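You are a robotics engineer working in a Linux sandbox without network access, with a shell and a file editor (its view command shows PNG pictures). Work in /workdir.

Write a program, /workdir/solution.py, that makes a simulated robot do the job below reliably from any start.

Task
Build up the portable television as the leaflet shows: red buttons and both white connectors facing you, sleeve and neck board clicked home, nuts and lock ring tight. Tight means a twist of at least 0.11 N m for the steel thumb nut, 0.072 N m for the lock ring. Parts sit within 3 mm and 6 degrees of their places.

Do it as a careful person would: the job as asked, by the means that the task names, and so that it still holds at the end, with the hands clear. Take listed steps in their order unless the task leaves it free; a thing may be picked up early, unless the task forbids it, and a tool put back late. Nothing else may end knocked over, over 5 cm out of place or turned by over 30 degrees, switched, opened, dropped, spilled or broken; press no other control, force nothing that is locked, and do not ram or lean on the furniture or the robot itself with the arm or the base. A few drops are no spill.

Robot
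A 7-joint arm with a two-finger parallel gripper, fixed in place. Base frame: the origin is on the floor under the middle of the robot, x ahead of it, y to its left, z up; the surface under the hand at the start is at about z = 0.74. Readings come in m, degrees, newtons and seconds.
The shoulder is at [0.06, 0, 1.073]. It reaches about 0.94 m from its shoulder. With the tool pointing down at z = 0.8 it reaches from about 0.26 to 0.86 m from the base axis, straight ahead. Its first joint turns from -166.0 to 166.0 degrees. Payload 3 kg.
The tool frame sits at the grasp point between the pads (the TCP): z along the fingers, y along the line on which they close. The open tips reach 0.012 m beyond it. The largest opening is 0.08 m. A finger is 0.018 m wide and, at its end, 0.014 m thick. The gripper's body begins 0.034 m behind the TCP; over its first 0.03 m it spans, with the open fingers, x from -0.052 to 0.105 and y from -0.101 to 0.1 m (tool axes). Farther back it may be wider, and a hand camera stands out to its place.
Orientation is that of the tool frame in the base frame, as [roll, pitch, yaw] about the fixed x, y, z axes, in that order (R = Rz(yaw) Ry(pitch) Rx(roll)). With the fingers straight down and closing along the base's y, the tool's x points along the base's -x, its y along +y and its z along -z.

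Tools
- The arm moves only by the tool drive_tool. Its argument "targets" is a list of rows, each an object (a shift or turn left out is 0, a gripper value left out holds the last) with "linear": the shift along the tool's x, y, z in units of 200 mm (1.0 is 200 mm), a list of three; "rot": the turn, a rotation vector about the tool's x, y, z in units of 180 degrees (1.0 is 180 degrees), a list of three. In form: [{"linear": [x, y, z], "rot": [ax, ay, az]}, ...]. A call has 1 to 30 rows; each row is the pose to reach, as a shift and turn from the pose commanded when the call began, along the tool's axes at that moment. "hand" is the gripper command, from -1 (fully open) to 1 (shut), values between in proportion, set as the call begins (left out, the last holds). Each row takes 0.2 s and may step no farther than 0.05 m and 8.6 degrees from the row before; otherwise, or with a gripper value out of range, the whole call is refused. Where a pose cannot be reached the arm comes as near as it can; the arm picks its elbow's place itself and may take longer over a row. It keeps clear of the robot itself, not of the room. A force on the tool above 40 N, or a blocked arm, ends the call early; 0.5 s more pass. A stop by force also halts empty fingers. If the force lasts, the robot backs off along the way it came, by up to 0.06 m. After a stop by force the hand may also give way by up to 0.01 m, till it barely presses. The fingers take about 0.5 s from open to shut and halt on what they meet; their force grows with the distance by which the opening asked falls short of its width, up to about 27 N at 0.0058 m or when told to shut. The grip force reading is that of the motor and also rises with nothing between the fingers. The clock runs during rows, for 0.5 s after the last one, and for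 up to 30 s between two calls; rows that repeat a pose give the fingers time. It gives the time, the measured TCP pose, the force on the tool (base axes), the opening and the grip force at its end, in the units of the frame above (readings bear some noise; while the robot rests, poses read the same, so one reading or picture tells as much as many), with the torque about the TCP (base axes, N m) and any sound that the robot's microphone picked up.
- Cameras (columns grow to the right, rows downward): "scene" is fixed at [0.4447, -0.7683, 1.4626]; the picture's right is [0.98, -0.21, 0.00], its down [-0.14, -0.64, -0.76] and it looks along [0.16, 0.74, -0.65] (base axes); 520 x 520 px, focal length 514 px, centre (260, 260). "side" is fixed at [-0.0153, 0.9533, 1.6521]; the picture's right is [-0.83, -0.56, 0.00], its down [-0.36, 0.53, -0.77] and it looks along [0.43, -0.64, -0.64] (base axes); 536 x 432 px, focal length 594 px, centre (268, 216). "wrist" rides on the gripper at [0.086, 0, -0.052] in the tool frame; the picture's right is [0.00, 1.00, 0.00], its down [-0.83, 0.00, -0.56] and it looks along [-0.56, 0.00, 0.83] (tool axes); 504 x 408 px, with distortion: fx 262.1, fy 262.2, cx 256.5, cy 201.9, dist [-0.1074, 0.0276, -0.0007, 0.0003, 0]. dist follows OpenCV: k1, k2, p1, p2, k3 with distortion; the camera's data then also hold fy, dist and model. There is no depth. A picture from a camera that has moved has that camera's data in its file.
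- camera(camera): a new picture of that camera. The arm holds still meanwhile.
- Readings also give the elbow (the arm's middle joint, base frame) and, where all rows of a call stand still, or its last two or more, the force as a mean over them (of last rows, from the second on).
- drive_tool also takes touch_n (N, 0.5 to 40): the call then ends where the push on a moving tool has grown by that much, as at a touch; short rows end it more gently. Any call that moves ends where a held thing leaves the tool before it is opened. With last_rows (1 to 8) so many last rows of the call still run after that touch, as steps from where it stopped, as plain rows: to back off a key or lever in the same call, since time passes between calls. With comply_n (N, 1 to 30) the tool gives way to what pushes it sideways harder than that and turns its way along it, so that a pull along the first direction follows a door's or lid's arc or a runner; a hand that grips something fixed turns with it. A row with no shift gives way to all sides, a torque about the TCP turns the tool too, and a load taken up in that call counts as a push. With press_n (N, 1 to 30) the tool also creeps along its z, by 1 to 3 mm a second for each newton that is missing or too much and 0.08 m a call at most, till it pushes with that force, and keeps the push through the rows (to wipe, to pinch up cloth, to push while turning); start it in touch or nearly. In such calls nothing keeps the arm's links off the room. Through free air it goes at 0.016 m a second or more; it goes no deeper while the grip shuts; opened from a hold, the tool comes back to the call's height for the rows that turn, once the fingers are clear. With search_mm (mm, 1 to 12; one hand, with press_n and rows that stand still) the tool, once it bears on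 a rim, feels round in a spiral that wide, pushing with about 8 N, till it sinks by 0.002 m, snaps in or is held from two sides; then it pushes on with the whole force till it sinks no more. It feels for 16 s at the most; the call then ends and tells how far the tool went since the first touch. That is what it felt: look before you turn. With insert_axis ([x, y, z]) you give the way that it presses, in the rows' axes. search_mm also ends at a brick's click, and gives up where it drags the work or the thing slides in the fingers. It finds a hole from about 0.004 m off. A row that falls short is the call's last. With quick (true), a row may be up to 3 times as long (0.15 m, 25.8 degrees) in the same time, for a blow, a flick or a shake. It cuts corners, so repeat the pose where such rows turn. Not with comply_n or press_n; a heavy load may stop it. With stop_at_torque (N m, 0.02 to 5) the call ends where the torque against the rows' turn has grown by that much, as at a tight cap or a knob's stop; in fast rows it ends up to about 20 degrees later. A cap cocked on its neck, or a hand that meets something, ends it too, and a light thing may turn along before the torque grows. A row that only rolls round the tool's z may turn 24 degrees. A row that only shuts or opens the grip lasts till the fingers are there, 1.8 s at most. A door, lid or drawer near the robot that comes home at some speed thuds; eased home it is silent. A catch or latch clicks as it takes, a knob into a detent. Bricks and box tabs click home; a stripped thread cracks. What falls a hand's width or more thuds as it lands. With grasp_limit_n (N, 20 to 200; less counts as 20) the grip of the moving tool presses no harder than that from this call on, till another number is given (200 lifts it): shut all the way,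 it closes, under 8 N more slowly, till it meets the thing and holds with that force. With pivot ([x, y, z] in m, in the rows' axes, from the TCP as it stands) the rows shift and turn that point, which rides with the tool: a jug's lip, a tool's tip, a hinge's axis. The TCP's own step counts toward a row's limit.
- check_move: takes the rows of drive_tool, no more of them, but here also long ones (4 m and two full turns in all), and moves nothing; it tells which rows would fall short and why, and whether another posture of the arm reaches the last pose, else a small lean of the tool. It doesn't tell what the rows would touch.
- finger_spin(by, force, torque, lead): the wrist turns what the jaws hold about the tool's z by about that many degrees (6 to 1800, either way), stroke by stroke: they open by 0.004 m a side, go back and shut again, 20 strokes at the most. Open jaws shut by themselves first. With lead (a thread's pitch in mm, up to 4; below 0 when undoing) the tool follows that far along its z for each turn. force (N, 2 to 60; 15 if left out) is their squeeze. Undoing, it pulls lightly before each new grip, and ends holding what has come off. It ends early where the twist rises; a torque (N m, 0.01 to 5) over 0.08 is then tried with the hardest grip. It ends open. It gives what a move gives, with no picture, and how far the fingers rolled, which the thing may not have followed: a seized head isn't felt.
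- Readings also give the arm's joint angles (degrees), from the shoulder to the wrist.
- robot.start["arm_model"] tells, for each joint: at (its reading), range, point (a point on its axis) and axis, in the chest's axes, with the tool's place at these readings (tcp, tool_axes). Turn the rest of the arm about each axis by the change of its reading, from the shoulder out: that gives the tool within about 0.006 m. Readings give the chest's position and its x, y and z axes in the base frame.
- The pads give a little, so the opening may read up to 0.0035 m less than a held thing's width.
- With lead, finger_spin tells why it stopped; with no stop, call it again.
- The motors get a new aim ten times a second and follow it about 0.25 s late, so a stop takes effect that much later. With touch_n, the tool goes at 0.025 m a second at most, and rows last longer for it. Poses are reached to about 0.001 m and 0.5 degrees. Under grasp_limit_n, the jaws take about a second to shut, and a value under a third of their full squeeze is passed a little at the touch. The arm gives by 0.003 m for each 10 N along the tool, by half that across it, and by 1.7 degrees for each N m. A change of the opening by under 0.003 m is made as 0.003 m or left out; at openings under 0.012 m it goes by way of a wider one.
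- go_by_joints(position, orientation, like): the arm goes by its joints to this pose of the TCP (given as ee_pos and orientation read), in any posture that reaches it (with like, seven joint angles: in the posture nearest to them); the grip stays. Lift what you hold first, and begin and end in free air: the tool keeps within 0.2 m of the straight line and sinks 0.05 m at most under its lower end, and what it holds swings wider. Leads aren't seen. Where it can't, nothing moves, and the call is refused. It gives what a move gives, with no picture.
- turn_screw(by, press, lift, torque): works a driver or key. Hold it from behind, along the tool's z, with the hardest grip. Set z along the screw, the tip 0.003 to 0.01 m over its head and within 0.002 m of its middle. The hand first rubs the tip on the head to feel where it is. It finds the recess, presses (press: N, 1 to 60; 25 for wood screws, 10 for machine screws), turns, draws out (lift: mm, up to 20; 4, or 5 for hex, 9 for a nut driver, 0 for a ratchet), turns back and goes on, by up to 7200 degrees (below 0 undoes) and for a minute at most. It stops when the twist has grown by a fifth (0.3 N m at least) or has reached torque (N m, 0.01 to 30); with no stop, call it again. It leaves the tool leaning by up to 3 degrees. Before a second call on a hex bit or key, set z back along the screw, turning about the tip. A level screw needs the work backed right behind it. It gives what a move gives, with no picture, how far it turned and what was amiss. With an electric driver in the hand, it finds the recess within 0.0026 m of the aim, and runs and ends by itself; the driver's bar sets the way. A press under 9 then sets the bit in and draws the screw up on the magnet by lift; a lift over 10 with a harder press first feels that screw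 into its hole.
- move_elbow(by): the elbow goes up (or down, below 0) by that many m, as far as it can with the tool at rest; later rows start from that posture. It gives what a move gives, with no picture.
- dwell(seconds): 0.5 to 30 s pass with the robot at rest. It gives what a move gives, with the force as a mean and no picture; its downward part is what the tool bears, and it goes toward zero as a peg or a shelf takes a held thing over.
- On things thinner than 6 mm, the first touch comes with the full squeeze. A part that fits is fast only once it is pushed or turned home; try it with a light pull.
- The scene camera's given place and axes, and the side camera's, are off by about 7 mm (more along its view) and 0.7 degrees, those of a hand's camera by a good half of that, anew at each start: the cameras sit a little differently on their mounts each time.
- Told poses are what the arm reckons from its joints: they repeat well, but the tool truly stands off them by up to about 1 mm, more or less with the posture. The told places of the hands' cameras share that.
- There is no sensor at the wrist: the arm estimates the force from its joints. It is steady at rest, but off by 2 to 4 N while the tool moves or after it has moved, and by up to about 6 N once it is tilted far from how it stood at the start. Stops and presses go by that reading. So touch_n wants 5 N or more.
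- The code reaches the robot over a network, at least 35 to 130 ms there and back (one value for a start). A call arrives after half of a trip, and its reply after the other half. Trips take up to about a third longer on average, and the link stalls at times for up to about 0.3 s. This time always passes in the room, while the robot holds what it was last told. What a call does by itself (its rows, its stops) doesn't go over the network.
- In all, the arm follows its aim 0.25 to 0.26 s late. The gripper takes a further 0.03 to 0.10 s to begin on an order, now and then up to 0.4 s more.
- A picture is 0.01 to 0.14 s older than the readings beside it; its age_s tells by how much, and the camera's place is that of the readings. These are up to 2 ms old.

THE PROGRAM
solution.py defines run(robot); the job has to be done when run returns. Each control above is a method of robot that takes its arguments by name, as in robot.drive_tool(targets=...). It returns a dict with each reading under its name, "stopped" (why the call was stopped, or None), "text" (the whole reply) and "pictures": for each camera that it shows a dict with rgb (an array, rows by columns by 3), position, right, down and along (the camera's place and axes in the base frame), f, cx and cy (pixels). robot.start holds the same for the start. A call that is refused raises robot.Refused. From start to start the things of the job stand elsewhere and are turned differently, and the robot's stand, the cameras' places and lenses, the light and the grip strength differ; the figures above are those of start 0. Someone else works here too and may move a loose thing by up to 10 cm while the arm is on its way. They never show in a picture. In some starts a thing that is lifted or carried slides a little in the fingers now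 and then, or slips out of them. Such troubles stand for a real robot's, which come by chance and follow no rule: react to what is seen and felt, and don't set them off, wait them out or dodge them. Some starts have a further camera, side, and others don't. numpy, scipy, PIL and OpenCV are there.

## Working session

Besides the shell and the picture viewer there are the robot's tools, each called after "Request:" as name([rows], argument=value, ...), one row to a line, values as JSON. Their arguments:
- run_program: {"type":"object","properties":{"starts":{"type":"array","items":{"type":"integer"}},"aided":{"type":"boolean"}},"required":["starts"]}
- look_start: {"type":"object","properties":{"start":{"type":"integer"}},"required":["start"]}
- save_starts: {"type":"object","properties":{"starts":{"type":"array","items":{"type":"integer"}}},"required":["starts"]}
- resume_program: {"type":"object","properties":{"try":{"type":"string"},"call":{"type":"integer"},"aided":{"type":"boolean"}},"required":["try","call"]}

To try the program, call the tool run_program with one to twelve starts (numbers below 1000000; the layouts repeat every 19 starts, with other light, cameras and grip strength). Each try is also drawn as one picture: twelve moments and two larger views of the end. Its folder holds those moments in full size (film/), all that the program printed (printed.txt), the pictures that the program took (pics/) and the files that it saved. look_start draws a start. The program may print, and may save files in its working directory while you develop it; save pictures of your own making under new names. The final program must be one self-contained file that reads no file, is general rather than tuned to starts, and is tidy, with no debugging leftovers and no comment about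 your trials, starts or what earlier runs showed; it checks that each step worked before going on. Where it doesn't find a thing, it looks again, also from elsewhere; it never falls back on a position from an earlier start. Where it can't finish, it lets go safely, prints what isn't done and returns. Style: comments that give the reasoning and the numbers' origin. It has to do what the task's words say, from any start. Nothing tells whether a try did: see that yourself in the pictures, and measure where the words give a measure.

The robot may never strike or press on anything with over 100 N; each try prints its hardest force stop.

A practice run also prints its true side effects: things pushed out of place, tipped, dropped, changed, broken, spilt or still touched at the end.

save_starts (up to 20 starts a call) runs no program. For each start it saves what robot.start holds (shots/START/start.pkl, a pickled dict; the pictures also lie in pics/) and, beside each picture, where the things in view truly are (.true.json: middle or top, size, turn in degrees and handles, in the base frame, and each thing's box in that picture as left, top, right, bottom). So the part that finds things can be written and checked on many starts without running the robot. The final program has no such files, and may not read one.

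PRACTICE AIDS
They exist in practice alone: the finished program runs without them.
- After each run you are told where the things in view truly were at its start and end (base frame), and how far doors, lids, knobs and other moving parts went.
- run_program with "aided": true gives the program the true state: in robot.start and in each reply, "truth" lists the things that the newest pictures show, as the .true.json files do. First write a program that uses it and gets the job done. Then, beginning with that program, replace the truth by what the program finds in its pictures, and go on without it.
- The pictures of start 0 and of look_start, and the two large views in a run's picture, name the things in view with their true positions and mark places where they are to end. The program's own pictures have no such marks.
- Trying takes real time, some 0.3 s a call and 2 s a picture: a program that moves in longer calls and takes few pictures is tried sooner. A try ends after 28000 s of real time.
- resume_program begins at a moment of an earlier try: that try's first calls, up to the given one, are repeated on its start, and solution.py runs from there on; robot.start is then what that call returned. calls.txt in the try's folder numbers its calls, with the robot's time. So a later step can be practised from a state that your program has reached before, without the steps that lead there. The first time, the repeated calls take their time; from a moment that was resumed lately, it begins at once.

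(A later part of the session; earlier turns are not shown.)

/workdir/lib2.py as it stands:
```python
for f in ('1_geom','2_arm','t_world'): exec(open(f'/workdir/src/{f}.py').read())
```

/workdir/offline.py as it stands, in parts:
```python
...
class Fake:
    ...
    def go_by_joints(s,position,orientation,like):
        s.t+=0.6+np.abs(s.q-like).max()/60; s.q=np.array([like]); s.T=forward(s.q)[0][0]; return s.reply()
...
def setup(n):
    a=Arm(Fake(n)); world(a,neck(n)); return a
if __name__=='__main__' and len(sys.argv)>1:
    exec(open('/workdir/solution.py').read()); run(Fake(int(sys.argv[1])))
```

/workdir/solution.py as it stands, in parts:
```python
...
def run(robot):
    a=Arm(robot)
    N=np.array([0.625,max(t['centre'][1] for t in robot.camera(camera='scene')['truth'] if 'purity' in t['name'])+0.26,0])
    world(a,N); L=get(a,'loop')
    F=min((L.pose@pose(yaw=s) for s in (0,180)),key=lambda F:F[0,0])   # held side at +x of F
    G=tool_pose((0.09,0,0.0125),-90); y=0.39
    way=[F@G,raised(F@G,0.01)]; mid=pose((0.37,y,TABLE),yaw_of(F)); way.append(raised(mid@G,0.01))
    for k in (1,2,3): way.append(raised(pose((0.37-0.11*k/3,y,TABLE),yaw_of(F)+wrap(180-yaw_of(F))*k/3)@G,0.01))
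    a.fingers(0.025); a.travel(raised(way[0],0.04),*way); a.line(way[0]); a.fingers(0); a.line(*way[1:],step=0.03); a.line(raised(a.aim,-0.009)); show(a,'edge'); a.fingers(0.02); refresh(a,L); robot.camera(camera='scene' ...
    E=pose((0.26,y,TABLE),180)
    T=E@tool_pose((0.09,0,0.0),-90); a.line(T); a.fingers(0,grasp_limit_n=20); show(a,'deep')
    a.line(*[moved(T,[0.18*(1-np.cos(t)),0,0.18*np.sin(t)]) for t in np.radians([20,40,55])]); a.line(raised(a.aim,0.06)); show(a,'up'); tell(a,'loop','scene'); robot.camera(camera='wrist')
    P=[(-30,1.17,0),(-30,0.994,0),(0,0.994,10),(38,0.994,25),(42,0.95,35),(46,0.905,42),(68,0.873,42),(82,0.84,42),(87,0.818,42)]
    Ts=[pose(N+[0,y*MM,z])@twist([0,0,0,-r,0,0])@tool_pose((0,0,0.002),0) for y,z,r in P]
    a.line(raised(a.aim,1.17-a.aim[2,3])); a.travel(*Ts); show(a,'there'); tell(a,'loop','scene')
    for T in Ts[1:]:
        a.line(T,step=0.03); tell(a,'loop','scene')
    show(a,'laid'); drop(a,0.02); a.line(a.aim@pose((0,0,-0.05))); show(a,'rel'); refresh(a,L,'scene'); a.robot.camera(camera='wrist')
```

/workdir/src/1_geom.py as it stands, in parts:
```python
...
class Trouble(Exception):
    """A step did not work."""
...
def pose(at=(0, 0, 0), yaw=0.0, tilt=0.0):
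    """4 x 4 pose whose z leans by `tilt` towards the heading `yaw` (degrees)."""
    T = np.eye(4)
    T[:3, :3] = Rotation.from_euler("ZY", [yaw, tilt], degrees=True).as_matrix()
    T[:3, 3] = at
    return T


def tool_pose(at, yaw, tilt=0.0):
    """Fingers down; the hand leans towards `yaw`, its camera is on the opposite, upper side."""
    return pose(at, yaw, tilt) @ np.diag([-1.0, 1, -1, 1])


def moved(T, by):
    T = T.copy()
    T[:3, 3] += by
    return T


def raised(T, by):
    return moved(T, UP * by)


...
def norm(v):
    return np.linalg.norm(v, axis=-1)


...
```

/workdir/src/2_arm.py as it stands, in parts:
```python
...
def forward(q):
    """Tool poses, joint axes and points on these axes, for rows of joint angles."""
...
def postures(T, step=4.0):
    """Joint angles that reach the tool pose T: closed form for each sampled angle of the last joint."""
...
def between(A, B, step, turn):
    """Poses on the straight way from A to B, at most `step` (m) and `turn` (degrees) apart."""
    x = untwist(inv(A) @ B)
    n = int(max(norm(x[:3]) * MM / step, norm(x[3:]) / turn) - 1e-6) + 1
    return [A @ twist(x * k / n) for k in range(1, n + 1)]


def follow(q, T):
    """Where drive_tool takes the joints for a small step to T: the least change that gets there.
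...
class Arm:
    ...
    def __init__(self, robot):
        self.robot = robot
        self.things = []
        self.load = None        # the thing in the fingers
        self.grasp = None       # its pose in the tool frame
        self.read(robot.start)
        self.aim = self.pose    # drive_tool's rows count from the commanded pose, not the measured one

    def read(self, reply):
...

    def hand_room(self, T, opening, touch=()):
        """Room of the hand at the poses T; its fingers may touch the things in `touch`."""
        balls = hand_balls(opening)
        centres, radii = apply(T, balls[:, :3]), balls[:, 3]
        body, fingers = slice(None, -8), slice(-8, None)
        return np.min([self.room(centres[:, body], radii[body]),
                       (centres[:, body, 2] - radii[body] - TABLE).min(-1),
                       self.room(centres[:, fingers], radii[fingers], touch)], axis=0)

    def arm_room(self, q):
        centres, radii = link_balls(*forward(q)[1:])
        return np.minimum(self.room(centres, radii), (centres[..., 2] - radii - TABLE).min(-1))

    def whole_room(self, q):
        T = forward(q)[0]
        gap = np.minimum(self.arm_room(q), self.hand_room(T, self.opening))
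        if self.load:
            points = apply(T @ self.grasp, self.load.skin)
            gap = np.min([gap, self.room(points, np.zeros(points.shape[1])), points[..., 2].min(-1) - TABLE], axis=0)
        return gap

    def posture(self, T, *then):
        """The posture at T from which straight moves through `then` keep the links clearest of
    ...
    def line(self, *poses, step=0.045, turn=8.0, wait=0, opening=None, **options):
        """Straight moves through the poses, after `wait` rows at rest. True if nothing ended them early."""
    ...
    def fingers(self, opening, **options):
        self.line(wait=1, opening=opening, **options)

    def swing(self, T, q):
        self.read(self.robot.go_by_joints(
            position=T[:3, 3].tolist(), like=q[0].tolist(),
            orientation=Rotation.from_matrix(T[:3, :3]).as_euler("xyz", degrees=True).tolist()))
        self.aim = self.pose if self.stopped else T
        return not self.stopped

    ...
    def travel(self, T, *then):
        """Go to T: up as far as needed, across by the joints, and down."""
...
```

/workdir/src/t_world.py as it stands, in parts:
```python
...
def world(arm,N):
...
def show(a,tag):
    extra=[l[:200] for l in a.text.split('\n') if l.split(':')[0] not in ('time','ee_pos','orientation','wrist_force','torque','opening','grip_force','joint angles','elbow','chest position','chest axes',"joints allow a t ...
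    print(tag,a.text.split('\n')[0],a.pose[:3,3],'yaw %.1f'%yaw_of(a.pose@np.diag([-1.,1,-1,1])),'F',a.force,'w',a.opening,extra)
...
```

Request:
run_program(starts=[28,21], aided=true)

```text
start 28: the program ran to its end; ended at 35 s after 41 calls; force stops 1, the hardest at 40 N; side effects: none; picture: runs/032_start28/film.png
truly, at the start (base frame, m): oval speaker middle [0.939, 0.078, 0.754], turned 168.0 degrees; button board middle [0.711, -0.37, 0.768], turned -90.0 degrees; degaussing loop middle [0.577, 0.163, 0.744], turned 79.0 degrees; deflection yoke middle [0.748, 0.255, 0.766], turned -90.0 degrees; yoke clamp middle [0.615, -0.545, 0.745], turned 90.0 degrees; purity ring middle [0.635, -0.41, 0.761], turned -90.0 degrees; purity ring middle [0.555, -0.34, 0.761], turned -90.0 degrees; four-pole ring middle [0.555, -0.48, 0.761], turned -90.0 degrees; four-pole ring middle [0.635, -0.34, 0.761], turned -90.0 degrees; six-pole ring middle [0.555, -0.41, 0.761], turned -90.0 degrees; six-pole ring middle [0.635, -0.48, 0.761], turned -90.0 degrees; steel thumb nut middle [0.766, -0.29, 0.748], turned -111.0 degrees; steel thumb nut middle [0.769, -0.356, 0.748], turned -6.0 degrees; magnet sleeve middle [0.792, -0.429, 0.755], turned -93.0 degrees; lock ring middle [0.752, -0.543, 0.745], turned -83.0 degrees; neck board middle [0.834, 0.032, 0.751], turned 139.0 degrees
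truly, at the end (base frame, m): oval speaker middle [0.939, 0.078, 0.754], turned 168.0 degrees; button board middle [0.711, -0.37, 0.768], turned -90.0 degrees; degaussing loop middle [0.625, -0.078, 0.784], turned -90.0 degrees; deflection yoke middle [0.748, 0.255, 0.766], turned -90.0 degrees; yoke clamp middle [0.615, -0.545, 0.745], turned 90.0 degrees; purity ring middle [0.635, -0.41, 0.761], turned -90.0 degrees; purity ring middle [0.555, -0.34, 0.761], turned -90.0 degrees; four-pole ring middle [0.555, -0.48, 0.761], turned -90.0 degrees; four-pole ring middle [0.635, -0.34, 0.761], turned -90.0 degrees; six-pole ring middle [0.555, -0.41, 0.761], turned -90.0 degrees; six-pole ring middle [0.635, -0.48, 0.761], turned -90.0 degrees; steel thumb nut middle [0.766, -0.29, 0.748], turned -111.0 degrees; steel thumb nut middle [0.769, -0.356, 0.748], turned -6.0 degrees; magnet sleeve middle [0.792, -0.429, 0.755], turned -93.0 degrees; lock ring middle [0.752, -0.543, 0.745], turned -83.0 degrees; neck board middle [0.834, 0.032, 0.751], turned 139.0 degrees
edge time: 14.1 [0.1704 0.3902 0.7532] yaw 89.8 F [-0.2  0.3  0.3] w 0.0069 ['stops so far: 1, the hardest at 40 N']
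   TRUTH degaussing loop [0.261, 0.39, 0.744] 0.0 0 [0.738, 0.75]
deep time: 17.1 [0.1702 0.3903 0.7406] yaw 89.8 F [-1.5  0.3  2.7] w 0.0069 ['stops so far: 1, the hardest at 40 N']
up time: 19.9 [0.2477 0.3903 0.9479] yaw 89.7 F [-2.3  0.9 -0.9] w 0.0069 ['stops so far: 1, the hardest at 40 N']
   TRUTH degaussing loop [0.327, 0.39, 0.907] 0.0 28 [0.857, 0.957]
there time: 24.3 [ 0.6251 -0.1102  1.1717] yaw 0.0 F [-1.6  0.6 -0.4] w 0.0069 ['stops so far: 1, the hardest at 40 N']
   TRUTH degaussing loop [0.625, -0.171, 1.106] -90.0 48 [1.032, 1.181]
   TRUTH degaussing loop [0.625, -0.171, 0.93] -90.0 48 [0.856, 1.005]
   TRUTH degaussing loop [0.625, -0.151, 0.942] -90.0 38 [0.879, 1.005]
   TRUTH degaussing loop [0.626, -0.123, 0.961] -90.0 23 [0.918, 1.004]
   TRUTH degaussing loop [0.625, -0.123, 0.927] -90.0 16 [0.895, 0.96]
   TRUTH degaussing loop [0.625, -0.117, 0.878] -90.0 19 [0.843, 0.914]
   TRUTH degaussing loop [0.625, -0.094, 0.844] -90.0 21 [0.805, 0.883]
   TRUTH degaussing loop [0.625, -0.082, 0.813] -90.0 19 [0.777, 0.849]
   TRUTH degaussing loop [0.625, -0.079, 0.802] -90.0 12 [0.777, 0.827]
laid time: 33.0 [0.625  0.0079 0.8199] yaw -0.1 F [ 0.9 -0.6 -1.5] w 0.0071 ['stops so far: 1, the hardest at 40 N']
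rel time: 35.0 [0.6249 0.0422 0.8569] yaw -0.2 F [ 0.1  2.1 -1.4] w 0.0202 ['stops so far: 1, the hardest at 40 N']
   TRUTH degaussing loop [0.625, -0.078, 0.784] -90.0 0 [0.778, 0.79]

start 21: the program ran to its end; ended at 36 s after 40 calls; force stops 1, the hardest at 40 N; side effects: none; picture: runs/032_start21/film.png
truly, at the start (base frame, m): oval speaker middle [0.934, 0.037, 0.754], turned -17.0 degrees; button board middle [0.711, -0.37, 0.768], turned -90.0 degrees; degaussing loop middle [0.533, 0.208, 0.744], turned -56.0 degrees; deflection yoke middle [0.76, 0.195, 0.766], turned 46.0 degrees; yoke clamp middle [0.786, -0.418, 0.745], turned 41.0 degrees; purity ring middle [0.635, -0.41, 0.761], turned -90.0 degrees; purity ring middle [0.555, -0.34, 0.761], turned -90.0 degrees; four-pole ring middle [0.555, -0.48, 0.761], turned -90.0 degrees; four-pole ring middle [0.635, -0.34, 0.761], turned -90.0 degrees; six-pole ring middle [0.555, -0.41, 0.761], turned -90.0 degrees; six-pole ring middle [0.635, -0.48, 0.761], turned -90.0 degrees; steel thumb nut middle [0.745, 0.112, 0.748], turned -80.0 degrees; steel thumb nut middle [0.785, -0.218, 0.748], turned 165.0 degrees; magnet sleeve middle [0.465, -0.341, 0.755], turned -4.0 degrees; lock ring middle [0.675, -0.539, 0.745], turned 105.0 degrees; neck board middle [0.816, -0.023, 0.751], turned 44.0 degrees
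truly, at the end (base frame, m): oval speaker middle [0.934, 0.037, 0.754], turned -17.0 degrees; button board middle [0.711, -0.37, 0.768], turned -90.0 degrees; degaussing loop middle [0.627, -0.084, 0.791], turned -90.0 degrees; deflection yoke middle [0.76, 0.195, 0.766], turned 46.0 degrees; yoke clamp middle [0.786, -0.418, 0.745], turned 41.0 degrees; purity ring middle [0.635, -0.41, 0.761], turned -90.0 degrees; purity ring middle [0.555, -0.34, 0.761], turned -90.0 degrees; four-pole ring middle [0.555, -0.48, 0.761], turned -90.0 degrees; four-pole ring middle [0.635, -0.34, 0.761], turned -90.0 degrees; six-pole ring middle [0.555, -0.41, 0.761], turned -90.0 degrees; six-pole ring middle [0.635, -0.48, 0.761], turned -90.0 degrees; steel thumb nut middle [0.745, 0.112, 0.748], turned -80.0 degrees; steel thumb nut middle [0.785, -0.218, 0.748], turned 165.0 degrees; magnet sleeve middle [0.465, -0.341, 0.755], turned -4.0 degrees; lock ring middle [0.675, -0.539, 0.745], turned 105.0 degrees; neck board middle [0.816, -0.023, 0.751], turned 44.0 degrees
edge time: 11.2 [0.1699 0.3894 0.7544] yaw 90.1 F [ 0.4 -0.1  0.8] w 0.0067 ['stops so far: 1, the hardest at 40 N']
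   TRUTH degaussing loop [0.26, 0.391, 0.744] 0.0 0 [0.738, 0.75]
deep time: 14.7 [0.1694 0.3893 0.7401] yaw 90.1 F [-0.4  0.2  2.5] w 0.0069 ['stops so far: 1, the hardest at 40 N']
up time: 17.6 [0.2462 0.3891 0.9477] yaw 90.2 F [-0.7 -0.8 -0.7] w 0.0069 ['stops so far: 1, the hardest at 40 N']
   TRUTH degaussing loop [0.336, 0.39, 0.95] 0.0 1 [0.943, 0.957]
there time: 23.7 [ 0.6249 -0.11    1.172 ] yaw 0.1 F [ 0.  -1.1  0.3] w 0.0069 ['stops so far: 1, the hardest at 40 N']
   TRUTH degaussing loop [0.627, -0.2, 1.173] -90.0 2 [1.164, 1.181]
   TRUTH degaussing loop [0.626, -0.2, 0.996] -90.0 2 [0.988, 1.005]
   TRUTH degaussing loop [0.626, -0.169, 1.013] -90.0 8 [0.993, 1.033]
   TRUTH degaussing loop [0.627, -0.123, 1.034] -90.0 23 [0.992, 1.076]
   TRUTH degaussing loop [0.626, -0.111, 1.004] -90.0 33 [0.947, 1.06]
   TRUTH degaussing loop [0.627, -0.1, 0.967] -90.0 40 [0.901, 1.033]
   TRUTH degaussing loop [0.627, -0.078, 0.935] -90.0 40 [0.869, 1.0]
   TRUTH degaussing loop [0.627, -0.064, 0.902] -90.0 40 [0.836, 0.968]
   TRUTH degaussing loop [0.627, -0.059, 0.88] -90.0 40 [0.814, 0.946]
laid time: 33.9 [0.6251 0.0082 0.8193] yaw 0.1 F [-0.4 -0.1 -0.1] w 0.0069 ['stops so far: 1, the hardest at 40 N']
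rel time: 36.1 [0.625  0.0416 0.8564] yaw 0.2 F [-1.2  1.1  1.1] w 0.02 ['stops so far: 1, the hardest at 40 N']
   TRUTH degaussing loop [0.627, -0.084, 0.791] -90.0 5 [0.777, 0.805]
```

```bash
cd /workdir; python3 - <<'E'
s=open('/workdir/solution.py').read()
s=s.replace("G=tool_pose((0.09,0,0.0125),-90)","G=tool_pose((0.09,0,0.0135),-90)").replace("a.line(way[0]); a.fingers(0);","a.line(raised(way[0],0.005)); a.line(way[0],step=0.003); show(a,'low'); a.fingers(0); show(a,'shut');")
s=s.replace("""T=E@tool_pose((0.09,0,0.0),-90); a.line(T); a.fingers(0,grasp_limit_n=20); show(a,'deep')
    a.line(*[moved(T,[0.18*(1-np.cos(t)),0,0.18*np.sin(t)]) for t in np.radians([20,40,55])]); a.line(raised(a.aim,0.06));""",
"""E=L.pose@pose(yaw=0 if L.pose[0,0]<0 else 180) if abs(L.pose[0,3]-0.26)<0.02 else E
    T=E@pose((0.09,0,0.004),0,53)@tool_pose((0,0,0),-90); arc=[E@pose((-0.09,0,0.004),0,-t)@pose((0.09,0,-0.004))@inv(E)@T for t in (20,40,53)]
    a.line(raised(a.aim,0.03)); pre=T@pose((0,0,-0.03)); a.travel(pre,T,*arc); print(a.q); a.line(T); a.fingers(0); show(a,'deep')
    a.line(*arc); a.line(raised(a.aim,0.06));""")
open('/workdir/solution.py','w').write(s)
E
for n in 11 9 3 1; do python3 offline.py $n 2>&1 | grep -v TRUTH | cut -c1-150 | tail -7; done
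```

```text
Traceback (most recent call last):
  File "/workdir/offline.py", line 29, in <module>
    exec(open('/workdir/solution.py').read()); run(Fake(int(sys.argv[1])))
                                               ~~~^^^^^^^^^^^^^^^^^^^^^^^^
  File "<string>", line 18, in run
  File "<string>", line 241, in travel
Trouble: there is no free way
Traceback (most recent call last):
  File "/workdir/offline.py", line 29, in <module>
    exec(open('/workdir/solution.py').read()); run(Fake(int(sys.argv[1])))
                                               ~~~^^^^^^^^^^^^^^^^^^^^^^^^
  File "<string>", line 18, in run
  File "<string>", line 241, in travel
Trouble: there is no free way
edge time: 9.3 [0.17   0.39   0.7545] yaw 90.0 F [0 0 0] w 0.0 []
[[  24.9552   63.0936   64.5301  142.4575 -106.8947  104.7678   74.9871]]
deep time: 17.8 [0.17  0.39  0.744] yaw 90.0 F [0 0 0] w 0.0 []
up time: 21.0 [0.2417 0.39   0.9478] yaw 90.0 F [0 0 0] w 0.0 []
there time: 24.0 [0.625 0.09  1.172] yaw 0.0 F [0 0 0] w 0.0 []
laid time: 32.6 [0.625  0.2083 0.8195] yaw -0.0 F [0 0 0] w 0.0 []
rel time: 34.4 [0.625  0.2418 0.8566] yaw -0.0 F [0 0 0] w 0.02 []
edge time: 11.0 [0.17   0.39   0.7545] yaw 90.0 F [0 0 0] w 0.0 []
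[[  25.1295   62.7794   64.3993  142.4382 -106.7023  104.4676   75.065 ]]
deep time: 19.8 [0.17  0.39  0.744] yaw 90.0 F [0 0 0] w 0.0 []
up time: 23.0 [0.2417 0.39   0.9478] yaw 90.0 F [0 0 0] w 0.0 []
there time: 27.3 [ 0.625 -0.01   1.172] yaw -0.0 F [0 0 0] w 0.0 []
laid time: 35.9 [0.625  0.1083 0.8195] yaw 0.0 F [0 0 0] w 0.0 []
rel time: 37.7 [0.625  0.1418 0.8566] yaw 0.0 F [0 0 0] w 0.02 []
```

```bash
cd /workdir && python3 - <<'E'
s=open('/workdir/src/2_arm.py').read()
s=s.replace("""        self.things = []
""","""        self.things = []
        self.edge = -1.0        # x of the table's near edge; until it is seen, the table is everywhere
""")
s=s.replace("""    def hand_room(self""","""    def over_table(self, centres, radii):
        return (np.hypot(np.maximum(self.edge - centres[..., 0], 0), np.maximum(centres[..., 2] - TABLE, 0)) - radii).min(-1)

    def hand_room(self""")
s=s.replace("(centres[:, body, 2] - radii[body] - TABLE).min(-1),","self.over_table(centres[:, body], radii[body]),")
s=s.replace("(centres[..., 2] - radii - TABLE).min(-1))","self.over_table(centres, radii))")
open('/workdir/src/2_arm.py','w').write(s)
s=open('/workdir/solution.py').read()
s=s.replace("world(a,N); L","world(a,N); a.edge=0.21; L")
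open('/workdir/solution.py','w').write(s)
E
for n in 11 9 2; do python3 offline.py $n 2>&1 | grep -v TRUTH | cut -c1-150 | tail -7; done
```

```text
Traceback (most recent call last):
  File "/workdir/offline.py", line 29, in <module>
    exec(open('/workdir/solution.py').read()); run(Fake(int(sys.argv[1])))
                                               ~~~^^^^^^^^^^^^^^^^^^^^^^^^
  File "<string>", line 18, in run
  File "<string>", line 245, in travel
Trouble: there is no free way
Traceback (most recent call last):
  File "/workdir/offline.py", line 29, in <module>
    exec(open('/workdir/solution.py').read()); run(Fake(int(sys.argv[1])))
                                               ~~~^^^^^^^^^^^^^^^^^^^^^^^^
  File "<string>", line 18, in run
  File "<string>", line 245, in travel
Trouble: there is no free way
Traceback (most recent call last):
  File "/workdir/offline.py", line 29, in <module>
    exec(open('/workdir/solution.py').read()); run(Fake(int(sys.argv[1])))
                                               ~~~^^^^^^^^^^^^^^^^^^^^^^^^
  File "<string>", line 18, in run
  File "<string>", line 245, in travel
Trouble: there is no free way
```

```bash
cd /workdir && python3 - <<'E'
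s=open('/workdir/src/2_arm.py').read()
i=s.index("    def swing(")
s=s[:i]+'''    def swing(self, q, T=None):
        """By the joints to the posture q. go_by_joints refuses wide or sagging ways, so these are halved."""
        places = forward(np.linspace(self.q[0], q[0], 9))[0][:, :3, 3]
        if (places[:, 2].min() < places[[0, -1], 2].min() - 0.03
                or norm(places - np.linspace(places[0], places[-1], 9)).max() > 0.15):
            return self.swing((self.q + q) / 2) and self.swing(q, T)
        T = forward(q)[0][0] if T is None else T
        self.read(self.robot.go_by_joints(
            position=T[:3, 3].tolist(), like=q[0].tolist(),
            orientation=Rotation.from_matrix(T[:3, :3]).as_euler("xyz", degrees=True).tolist()))
        self.aim = self.pose if self.stopped else T
        return not self.stopped

    def climb(self, T, q):
        """Poses and postures straight above T, in steps of 0.03 m."""
        stairs = [(T, q)]
        while stairs[-1][0][2, 3] < 1.2:
            T = raised(T, 0.03)
            q, reached = follow(q, T)
            if not reached[0] or self.arm_room(q)[0] < 0.004:
                break
            stairs.append((T, q))
        return stairs

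    def free(self, *postures):
        """Whether the joints can go through these postures. The gap asked for grows from each end
        of the way, since the ends may lie in tight places."""
        path = np.concatenate([np.linspace(a[0], b[0], 25) for a, b in zip(postures, postures[1:])])
        places = forward(path)[0][:, :3, 3]
        gone = np.minimum(norm(places - places[0]), norm(places - places[-1]))
        return (self.whole_room(path) > np.minimum(0.006 + 0.3 * gone, 0.025)).all()

    def travel(self, T, *then):
        """Go to T: up as far as needed, across by the joints, and down. If that is blocked,
        by way of a plain posture high above the table."""
        q = self.posture(T, *then)
        if q is None:
            raise Trouble("a place is out of reach")
        ups, downs = self.climb(self.aim, self.q), self.climb(T, q)
        halfway = (self.q + q)[0] / 2
        plain = np.array([[np.degrees(np.arctan2(*(self.aim + T)[1::-1, 3])), -20, 0, 110, 0, 90, halfway[6]]])
        pairs = sorted(itertools.product(range(len(ups)), range(len(downs))),
                       key=lambda n: sum(n) + 2 * np.count_nonzero(n) + 0.1 * abs(n[0] - n[1]))
        for via, (i, k) in itertools.product(([], [plain]), pairs):
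            (A, qa), (B, qb) = ups[i], downs[k]
            if self.free(qa, *via, qb):
                if (not i or self.line(A)) and all(map(self.swing, via)) and self.swing(qb, B) and (not k or self.line(T)):
                    return
                raise Trouble("a move was stopped")
        raise Trouble("there is no free way")
'''
open('/workdir/src/2_arm.py','w').write(s)
E
for n in 11 9 2; do python3 offline.py $n 2>&1 | grep -v TRUTH | cut -c1-150 | tail -7; done
```

```text
edge time: 10.9 [0.17   0.39   0.7545] yaw 90.0 F [0 0 0] w 0.0 []
[[  24.4382   64.0401   64.9141  142.517  -107.4773  105.669    74.7471]]
deep time: 17.6 [0.17  0.39  0.744] yaw 90.0 F [0 0 0] w 0.0 []
up time: 20.8 [0.2417 0.39   0.9478] yaw 90.0 F [0 0 0] w 0.0 []
there time: 24.6 [ 0.625 -0.11   1.172] yaw 0.0 F [0 0 0] w 0.0 []
laid time: 33.2 [0.625  0.0083 0.8195] yaw 0.0 F [0 0 0] w 0.0 []
rel time: 35.0 [0.625  0.0418 0.8566] yaw 0.0 F [0 0 0] w 0.02 []
edge time: 13.2 [0.17   0.39   0.7545] yaw 90.0 F [0 0 0] w 0.0 []
[[  24.4382   64.0401   64.9141  142.517  -107.4773  105.669    74.7471]]
deep time: 21.2 [0.17  0.39  0.744] yaw 90.0 F [0 0 0] w 0.0 []
up time: 24.4 [0.2417 0.39   0.9478] yaw 90.0 F [0 0 0] w 0.0 []
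there time: 28.2 [ 0.625 -0.11   1.172] yaw 0.0 F [0 0 0] w 0.0 []
laid time: 36.8 [0.625  0.0083 0.8195] yaw 0.0 F [0 0 0] w 0.0 []
rel time: 38.6 [0.625  0.0418 0.8566] yaw 0.0 F [0 0 0] w 0.02 []
edge time: 10.2 [0.17   0.39   0.7545] yaw 90.0 F [0 0 0] w 0.0 []
[[  24.4382   64.0401   64.9141  142.517  -107.4773  105.669    74.7471]]
deep time: 17.0 [0.17  0.39  0.744] yaw 90.0 F [0 0 0] w 0.0 []
up time: 20.2 [0.2417 0.39   0.9478] yaw 90.0 F [0 0 0] w 0.0 []
there time: 24.0 [ 0.625 -0.11   1.172] yaw 0.0 F [0 0 0] w 0.0 []
laid time: 32.6 [0.625  0.0083 0.8195] yaw 0.0 F [0 0 0] w 0.0 []
rel time: 34.4 [0.625  0.0418 0.8566] yaw 0.0 F [0 0 0] w 0.02 []
```

Request:
run_program(starts=[28,21], aided=true)

```text
start 28: the program crashed; ended at 18 s after 16 calls; force stops 0; side effects: none; picture: runs/033_start28/film.png
truly, at the start (base frame, m): oval speaker middle [0.939, 0.078, 0.754], turned 168.0 degrees; button board middle [0.711, -0.37, 0.768], turned -90.0 degrees; degaussing loop middle [0.577, 0.163, 0.744], turned 79.0 degrees; deflection yoke middle [0.748, 0.255, 0.766], turned -90.0 degrees; yoke clamp middle [0.615, -0.545, 0.745], turned 90.0 degrees; purity ring middle [0.635, -0.41, 0.761], turned -90.0 degrees; purity ring middle [0.555, -0.34, 0.761], turned -90.0 degrees; four-pole ring middle [0.555, -0.48, 0.761], turned -90.0 degrees; four-pole ring middle [0.635, -0.34, 0.761], turned -90.0 degrees; six-pole ring middle [0.555, -0.41, 0.761], turned -90.0 degrees; six-pole ring middle [0.635, -0.48, 0.761], turned -90.0 degrees; steel thumb nut middle [0.766, -0.29, 0.748], turned -111.0 degrees; steel thumb nut middle [0.769, -0.356, 0.748], turned -6.0 degrees; magnet sleeve middle [0.792, -0.429, 0.755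], turned -93.0 degrees; lock ring middle [0.752, -0.543, 0.745], turned -83.0 degrees; neck board middle [0.834, 0.032, 0.751], turned 139.0 degrees
truly, at the end (base frame, m): oval speaker middle [0.939, 0.078, 0.754], turned 168.0 degrees; button board middle [0.711, -0.37, 0.768], turned -90.0 degrees; degaussing loop middle [0.26, 0.39, 0.744], turned 0.0 degrees; deflection yoke middle [0.748, 0.255, 0.766], turned -90.0 degrees; yoke clamp middle [0.615, -0.545, 0.745], turned 90.0 degrees; purity ring middle [0.635, -0.41, 0.761], turned -90.0 degrees; purity ring middle [0.555, -0.34, 0.761], turned -90.0 degrees; four-pole ring middle [0.555, -0.48, 0.761], turned -90.0 degrees; four-pole ring middle [0.635, -0.34, 0.761], turned -90.0 degrees; six-pole ring middle [0.555, -0.41, 0.761], turned -90.0 degrees; six-pole ring middle [0.635, -0.48, 0.761], turned -90.0 degrees; steel thumb nut middle [0.766, -0.29, 0.748], turned -111.0 degrees; steel thumb nut middle [0.769, -0.356, 0.748], turned -6.0 degrees; magnet sleeve middle [0.792, -0.429, 0.755], turned -93.0 degrees; lock ring middle [0.752, -0.543, 0.745], turned -83.0 degrees; neck board middle [0.834, 0.032, 0.751], turned 139.0 degrees
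low time: 7.6 [0.5595 0.0748 0.7535] yaw 169.0 F [-1.5 -0.5  1. ] w 0.0252 []
shut time: 8.6 [0.5595 0.0748 0.7535] yaw 169.0 F [-1.  -0.4  1.1] w 0.0069 []
edge time: 14.7 [0.1701 0.3902 0.7548] yaw 89.9 F [-0.3  0.1  0.1] w 0.0069 []
   TRUTH degaussing loop [0.26, 0.39, 0.744] 0.0 0 [0.738, 0.75]
Traceback (most recent call last):
  File "solution.py", line 14, in run
    a.line(raised(a.aim,0.03)); pre=T@pose((0,0,-0.03)); a.travel(pre,T,*arc); print(a.q); a.line(T); a.fingers(0); show(a,'deep')
                                                         ~~~~~~~~^^^^^^^^^^^^
  File "<string>", line 253, in travel
  File "<string>", line 212, in swing
  File "<string>", line 214, in swing
Refused: it found no way there; nothing moved

start 21: the program ran to its end; ended at 44 s after 47 calls; force stops 1, the hardest at 43 N; side effects: none; picture: runs/033_start21/film.png
truly, at the start (base frame, m): oval speaker middle [0.934, 0.037, 0.754], turned -17.0 degrees; button board middle [0.711, -0.37, 0.768], turned -90.0 degrees; degaussing loop middle [0.533, 0.208, 0.744], turned -56.0 degrees; deflection yoke middle [0.76, 0.195, 0.766], turned 46.0 degrees; yoke clamp middle [0.786, -0.418, 0.745], turned 41.0 degrees; purity ring middle [0.635, -0.41, 0.761], turned -90.0 degrees; purity ring middle [0.555, -0.34, 0.761], turned -90.0 degrees; four-pole ring middle [0.555, -0.48, 0.761], turned -90.0 degrees; four-pole ring middle [0.635, -0.34, 0.761], turned -90.0 degrees; six-pole ring middle [0.555, -0.41, 0.761], turned -90.0 degrees; six-pole ring middle [0.635, -0.48, 0.761], turned -90.0 degrees; steel thumb nut middle [0.745, 0.112, 0.748], turned -80.0 degrees; steel thumb nut middle [0.785, -0.218, 0.748], turned 165.0 degrees; magnet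 sleeve middle [0.465, -0.341, 0.755], turned -4.0 degrees; lock ring middle [0.675, -0.539, 0.745], turned 105.0 degrees; neck board middle [0.816, -0.023, 0.751], turned 44.0 degrees
truly, at the end (base frame, m): oval speaker middle [0.934, 0.037, 0.754], turned -17.0 degrees; button board middle [0.711, -0.37, 0.768], turned -90.0 degrees; degaussing loop middle [0.645, -0.07, 0.809], turned -104.0 degrees; deflection yoke middle [0.76, 0.195, 0.766], turned 46.0 degrees; yoke clamp middle [0.786, -0.418, 0.745], turned 41.0 degrees; purity ring middle [0.635, -0.41, 0.761], turned -90.0 degrees; purity ring middle [0.555, -0.34, 0.761], turned -90.0 degrees; four-pole ring middle [0.555, -0.48, 0.761], turned -90.0 degrees; four-pole ring middle [0.635, -0.34, 0.761], turned -90.0 degrees; six-pole ring middle [0.555, -0.41, 0.761], turned -90.0 degrees; six-pole ring middle [0.635, -0.48, 0.761], turned -90.0 degrees; steel thumb nut middle [0.745, 0.112, 0.748], turned -80.0 degrees; steel thumb nut middle [0.785, -0.218, 0.748], turned 165.0 degrees; magnet sleeve middle [0.465, -0.341, 0.755], turned -4.0 degrees; lock ring middle [0.675, -0.539, 0.745], turned 105.0 degrees; neck board middle [0.816, -0.023, 0.751], turned 44.0 degrees
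low time: 5.6 [0.4831 0.2825 0.7532] yaw 33.8 F [ 0.1 -0.1  1.7] w 0.0253 []
shut time: 6.6 [0.483  0.2825 0.7532] yaw 33.9 F [ 0.7 -0.2  1.9] w 0.0067 []
edge time: 11.8 [0.1699 0.39   0.7541] yaw 90.2 F [ 0.3 -0.3  1.7] w 0.0067 []
   TRUTH degaussing loop [0.26, 0.39, 0.744] 0.0 0 [0.738, 0.75]
[[  26.5   60.8   63.4  142.2 -105.2  102.6   75.5]]
deep time: 22.1 [0.1704 0.3897 0.7436] yaw 89.9 F [0.1 0.2 1.6] w 0.0069 []
up time: 25.3 [0.2418 0.3894 0.9478] yaw 90.1 F [-0.1  0.3 -1. ] w 0.0069 []
   TRUTH degaussing loop [0.296, 0.39, 0.876] 0.0 53 [0.797, 0.956]
there time: 31.2 [ 0.6248 -0.1106  1.172 ] yaw -0.0 F [-0.3 -0.3 -0.4] w 0.0069 []
   TRUTH degaussing loop [0.624, -0.112, 1.083] -108.0 89 [0.988, 1.179]
   TRUTH degaussing loop [0.628, -0.109, 0.958] 40.0 91 [0.862, 1.055]
   TRUTH degaussing loop [0.647, -0.11, 0.915] -127.0 67 [0.801, 1.03]
   TRUTH degaussing loop [0.641, -0.085, 0.92] -124.0 59 [0.812, 1.028]
   TRUTH degaussing loop [0.645, -0.092, 0.885] -119.0 48 [0.789, 0.981]
   TRUTH degaussing loop [0.647, -0.096, 0.848] -117.0 40 [0.765, 0.931]
   TRUTH degaussing loop [0.647, -0.087, 0.832] -115.0 29 [0.768, 0.897]
   TRUTH degaussing loop [0.647, -0.082, 0.817] -113.0 21 [0.772, 0.862]
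   TRUTH degaussing loop [0.645, -0.08, 0.812] -106.0 26 [0.768, 0.856]
laid time: 41.3 [0.6256 0.0085 0.8203] yaw 0.2 F [-0.8  1.9  1.3] w 0.0 ['stops so far: 1, the hardest at 43 N']
rel time: 43.5 [0.6254 0.0418 0.8578] yaw -0.2 F [-0.4  0.4  1.6] w 0.02 ['stops so far: 1, the hardest at 43 N']
   TRUTH degaussing loop [0.645, -0.07, 0.809] -104.0 25 [0.765, 0.853]
```

```bash
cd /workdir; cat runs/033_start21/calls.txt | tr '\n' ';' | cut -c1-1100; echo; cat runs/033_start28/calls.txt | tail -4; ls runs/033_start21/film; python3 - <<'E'
exec(open('/workdir/offline.py').read())
a=setup(2); a.edge=0.21
E_=pose((0.26,0.39,TABLE),180); T=E_@pose((0.09,0,0.004),0,53)@tool_pose((0,0,0),-90)
q=np.array([[26.5,60.8,63.4,142.2,-105.2,102.6,75.5]])
arc=[E_@pose((-0.09,0,0.004),0,-t)@pose((0.09,0,-0.004))@inv(E_)@T for t in range(0,54,4)]
for P in arc+[raised(arc[-1],z) for z in np.arange(0,0.29,0.02)]: q,ok=follow(q,P)
print(q)
q2=a.posture(tool_pose(N+[0,-0.03,1.172],0)); print(q2)
F=forward(np.linspace(q[0],q2[0],9))[0]
for f in F: print(f[:3,3],f[:3,2])
E
```

```text
1 0.1 s camera;2 0.3 s camera;3 1.5 s drive_tool;4 3.7 s go_by_joints;5 4.5 s drive_tool;6 5.6 s drive_tool;7 6.6 s drive_tool;8 11.0 s drive_tool;9 11.8 s drive_tool;10 12.9 s drive_tool;11 13.0 s camera;12 13.3 s camera;13 14.1 s drive_tool;14 15.3 s drive_tool;15 17.3 s go_by_joints;16 19.2 s go_by_joints;17 20.2 s drive_tool;18 21.1 s drive_tool;19 22.1 s drive_tool;20 24.3 s drive_tool;21 25.3 s drive_tool;22 25.5 s camera;23 25.6 s camera;24 27.4 s drive_tool;25 29.2 s go_by_joints;26 31.2 s go_by_joints;27 31.4 s camera;28 33.2 s drive_tool;29 33.4 s camera;30 34.4 s drive_tool;31 34.6 s camera;32 35.6 s drive_tool;33 35.7 s camera;34 36.8 s drive_tool;35 36.9 s camera;36 38.0 s drive_tool;37 38.1 s camera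;38 39.1 s drive_tool;39 39.2 s camera;40 40.3 s drive_tool;41 40.4 s camera;42 41.3 s drive_tool;43 41.4 s camera;44 42.4 s drive_tool;45 43.5 s drive_tool;46 43.6 s camera;47 43.7 s camera;

12 15.7 s camera
13 15.8 s camera
14 16.5 s drive_tool
15 17.6 s drive_tool
00_0s.png
01_0s.png
02_11s.png
03_13s.png
04_24s.png
05_31s.png
06_33s.png
07_36s.png
08_38s.png
09_39s.png
10_41s.png
11_44s.png
[[-28.6147  62.8852 124.6478 124.7698 -48.8044  99.273   18.0657]]
[[-11.0171   2.2605  -0.     100.8131   0.      76.9264 -11.0171]]
[0.2392 0.39   1.1658] [ 0.0175  0.     -0.9998]
[0.2706 0.3956 1.0819] [-0.1127 -0.2052 -0.9722]
[0.3174 0.3765 1.0117] [-0.2383 -0.337  -0.9109]
[0.3779 0.3352 0.9628] [-0.3481 -0.384  -0.8552]
[0.4473 0.2744 0.9416] [-0.4219 -0.355  -0.8343]
[0.5178 0.1965 0.9528] [-0.4355 -0.2728 -0.8579]
[0.579  0.1042 0.9977] [-0.3702 -0.1673 -0.9138]
[0.6187 0.0009 1.0736] [-0.2205 -0.0683 -0.973 ]
[ 0.625 -0.11   1.172] [ 0. -0. -1.]
```

View /workdir/runs/033_start21/film.png

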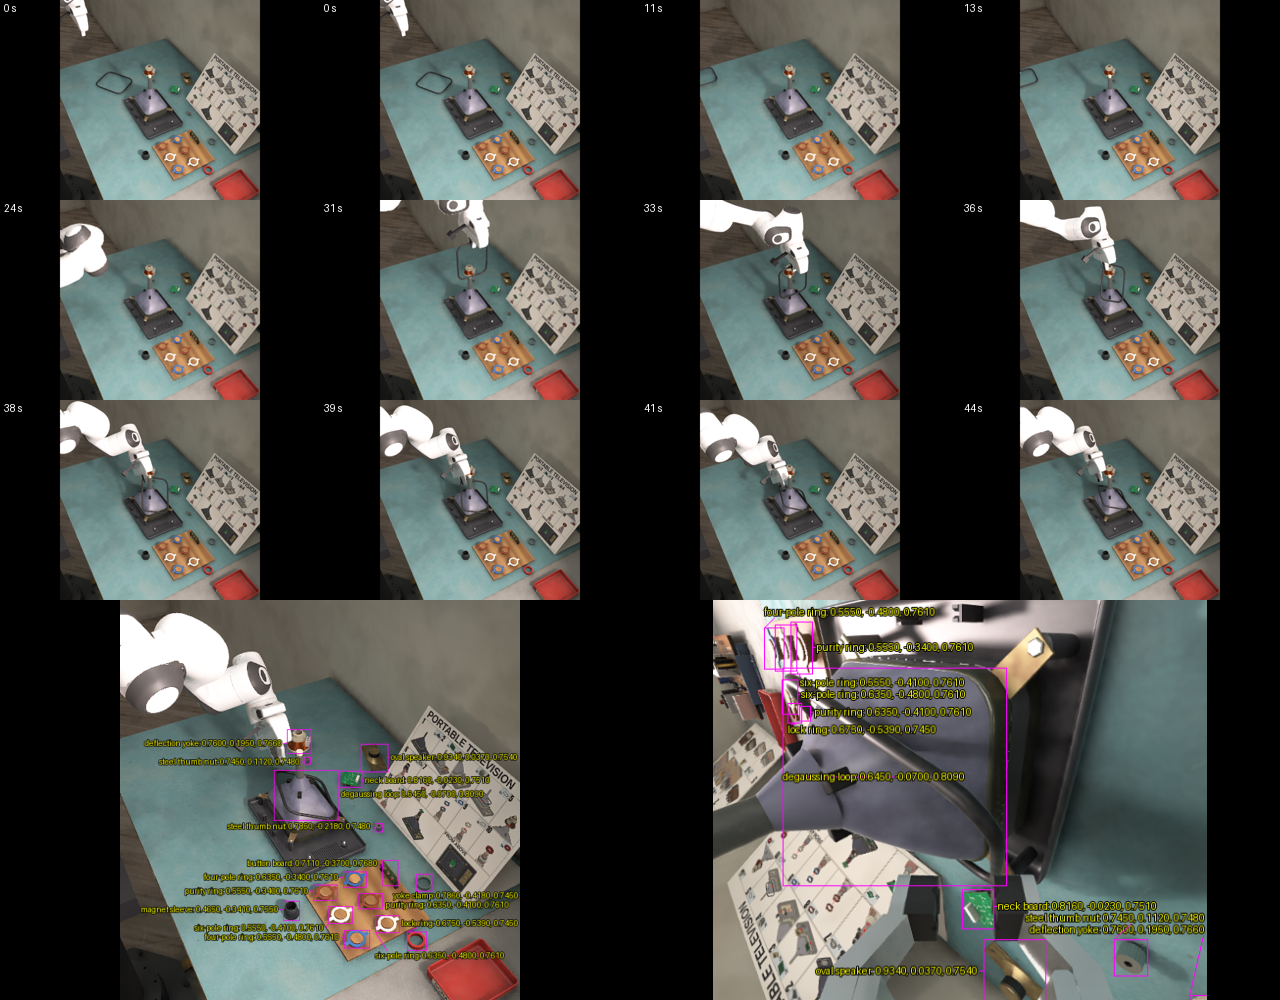

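```bash
cd /workdir && python3 - <<'E'
exec(open('/workdir/offline.py').read())
a=setup(2); a.edge=0.21; a.things=a.things[:3]
for y in (0.32,0.40):
  for h in (135,150,165,180,210):
   for lean in (45,):
    F=pose((0.185,y,TABLE),h)@pose((-0.09,0,0)); 
    for flip in (-90,90):
        T=F@pose((0.09,0,0.004),0,lean)@tool_pose((0,0,0),flip)
        arc=[F@pose((-0.09,0,0.004),0,-t)@pose((0.09,0,-0.004))@inv(F)@T for t in (20,lean)]
        way=[T@pose((0,0,-0.03)),T,*arc,raised(arc[-1],0.1)]
        q=a.posture(*way)
        if q is None: print(y,h,flip,None); continue
        q0=q
        for A,B in zip(way,way[1:]):
            for P in between(A,B,.03,10): q,ok=follow(q,P)
        print(y,h,flip,q0.round(0),q.round(0),a.hand_room(T[None],0.02).round(3))
E
```

```text
0.32 135 -90 [[ 24.  49.  58. 137. -71.  86.  94.]] [[-62.  58. 119. 161. -53.  68.  55.]] [0.041]
0.32 135 90 [[ 24.  49.  58. 137. -71.  86. -86.]] [[ -62.   58.  119.  161.  -53.   68. -125.]] [0.029]
0.32 150 -90 [[  2. -89. 117. 144.  64.  61.  -6.]] [[ -7. -69.  68. 158.  62.  78. -46.]] [0.049]
0.32 150 90 None
0.32 165 -90 [[   5.   79.   72.  150. -108.  116.   79.]] [[-42.  89. 109. 154. -72.  97.  38.]] [0.05]
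0.32 165 90 [[   5.   79.   72.  150. -108.  116. -101.]] [[ -42.   89.  109.  154.  -72.   97. -142.]] [0.047]
0.32 180 -90 None
0.32 180 90 None
0.32 210 -90 None
0.32 210 90 None
0.4 135 -90 [[130.  42. -41. 128.  -5.  52.  49.]] [[111. -25. -47. 153. -24.  47.  39.]] [0.041]
0.4 135 90 [[ 130.   42.  -41.  128.   -5.   52. -131.]] [[ 111.  -25.  -47.  153.  -24.   47. -141.]] [0.029]
0.4 150 -90 [[ 30.  55.  59. 129. -80.  91.  84.]] [[-38.  56. 106. 146. -58.  70.  48.]] [0.049]
0.4 150 90 [[ 30.  55.  59. 129. -80.  91. -96.]] [[ -38.   56.  106.  146.  -58.   70. -132.]] [0.032]
0.4 165 -90 [[  16.   74.   71.  136. -103.  109.   76.]] [[-27.  82. 105. 142. -73.  92.  41.]] [0.05]
0.4 165 90 [[  16.   74.   71.  136. -103.  109. -104.]] [[ -27.   82.  105.  142.  -73.   92. -139.]] [0.047]
0.4 180 -90 [[  15.   66.   69.  143. -110.  100.   68.]] [[-27.  73. 103. 140. -69.  85.  24.]] [0.05]
0.4 180 90 [[  15.   66.   69.  143. -110.  100. -112.]] [[ -27.   73.  103.  140.  -69.   85. -156.]] [0.05]
0.4 210 -90 [[  1. -84. 129. 146. 120.  20. -89.]] [[-20. -64.  80. 137.  65.  78. -97.]] [0.032]
0.4 210 90 [[  1. -84. 129. 146. 120.  20.  91.]] [[-20. -64.  80. 137.  65.  78.  83.]] [0.049]
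```

```bash
cd /workdir && python3 - <<'E'
exec(open('/workdir/offline.py').read())
a=setup(2); a.edge=0.21; a.things=a.things[:3]
for y in (0.36,0.42):
  for h in (150,165,180):
   for lean in (40,):
    F=pose((0.185,y,TABLE),h)@pose((-0.09,0,0)); flip=-90
    T=F@pose((0.09,0,0.004),0,lean)@tool_pose((0,0,0),flip); V0=F@tool_pose((0.09,0,0.03),flip)
    arc=[F@pose((-0.09,0,0.004),0,-t)@pose((0.09,0,-0.004))@inv(F)@T for t in (20,lean)]
    way=[V0,T@pose((0,0,-0.03)),T,*arc,raised(arc[-1],0.1)]
    Q=postures(V0); Q=Q[np.abs(Q[:,0]-70)<90]
    for q3 in (-30,0,30):
        q=Q[np.argmin(np.abs(Q[:,2]-q3))][None]; out=[q[0].round(0)]; good=True
        for n,(A,B) in enumerate(zip(way,way[1:])):
            for P in between(A,B,.02,4): q,ok=follow(q,P); good&=ok[0]
            if n in(1,4): out.append(q[0].round(0))
        print(y,h,good,*out)
E
```

```text
0.36 150 False [113.  22. -31. 153.  54.  14. -29.] [153.  56. -53. 144.  27.  31.  16.] [ 192.   33. -124.  156.   36.   50.  -22.]
0.36 150 True [ 71.  17.   0. 157.  -0.   6.  11.] [126.  35. -39. 144. -26.  31.  54.] [100. -24. -38. 157. -21.  44.  20.]
0.36 150 False [  49.   35.   30.  127.  140.  -27. -129.] [ 85.  53.  10. 113. 127. -54. -99.] [  26.   11.   42.  125.  170.  -47. -165.]
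0.36 165 False [113.  22. -31. 153.  54.  14. -44.] [158.  58. -52. 149.  36.  19.   1.] [ 190.   31. -122.  154.   35.   49.  -36.]
0.36 165 True [ 71.  17.   0. 157.  -0.   6.  -4.] [142.  43. -50. 150. -21.  16.  42.] [106. -24. -43. 155. -23.  45.   7.]
0.36 165 False [  49.   35.   30.  127.  140.  -27. -144.] [  96.   50.    2.  122.  120.  -45. -100.] [  30.   13.   39.  123.  169.  -47. -179.]
0.36 180 False [113.  22. -31. 153.  54.  14. -59.] [157.  58. -46. 152.  49.   5. -20.] [ 187.   30. -119.  152.   35.   49.  -51.]
0.36 180 True [ 71.  17.   0. 157.   0.   6. -19.] [151.  51. -52. 156.  -6.   1.  22.] [109. -22. -46. 154. -22.  44.  -8.]
0.36 180 False [  49.   35.   30.  127.  140.  -27. -159.] [115.  48. -12. 132. 112. -32. -96.] [  34.   14.   36.  121.  169.  -48. -194.]
0.42 150 False [110.  26. -28. 144.  44.  18. -19.] [146.  55. -52. 134.  18.  35.  22.] [129. -21. -63. 147. -26.  46.  27.]
0.42 150 True [ 73.  22.   0. 147.  -0.  12.  13.] [116.  37. -30. 133. -29.  38.  54.] [ 89. -11. -21. 148.  -6.  42.  12.]
0.42 150 True [ 37.  26.  28. 144. -44.  18.  45.] [ 66.  34.  17. 130. -60.  56.  74.] [ 32. -12.  36. 148.  11.  42.  -0.]
0.42 165 False [110.  26. -28. 144.  44.  18. -34.] [151.  58. -53. 139.  24.  24.   7.] [136. -22. -69. 145. -28.  47.  14.]
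0.42 165 True [ 73.  22.  -0. 147.   0.  12.  -2.] [129.  40. -42. 139. -31.  25.  47.] [ 91.  -9. -24. 146.  -5.  42.  -3.]
0.42 165 True [ 37.  26.  28. 144. -44.  18.  30.] [ 69.  31.  13. 134. -71.  50.  71.] [ 34. -10.  34. 146.   8.  42. -13.]
0.42 180 False [110.  26. -28. 144.  44.  18. -49.] [153.  60. -50. 144.  34.  10. -10.] [133. -15. -65. 144. -20.  44.  -7.]
0.42 180 True [ 73.  22.   0. 147.   0.  12. -17.] [142.  49. -52. 145. -23.   9.  33.] [ 92.  -7. -24. 145.  -4.  42. -18.]
0.42 180 True [ 37.  26.  28. 144. -44.  18.  15.] [ 72.  29.   9. 138. -85.  44.  70.] [ 36.  -8.  33. 144.   6.  42. -26.]
```

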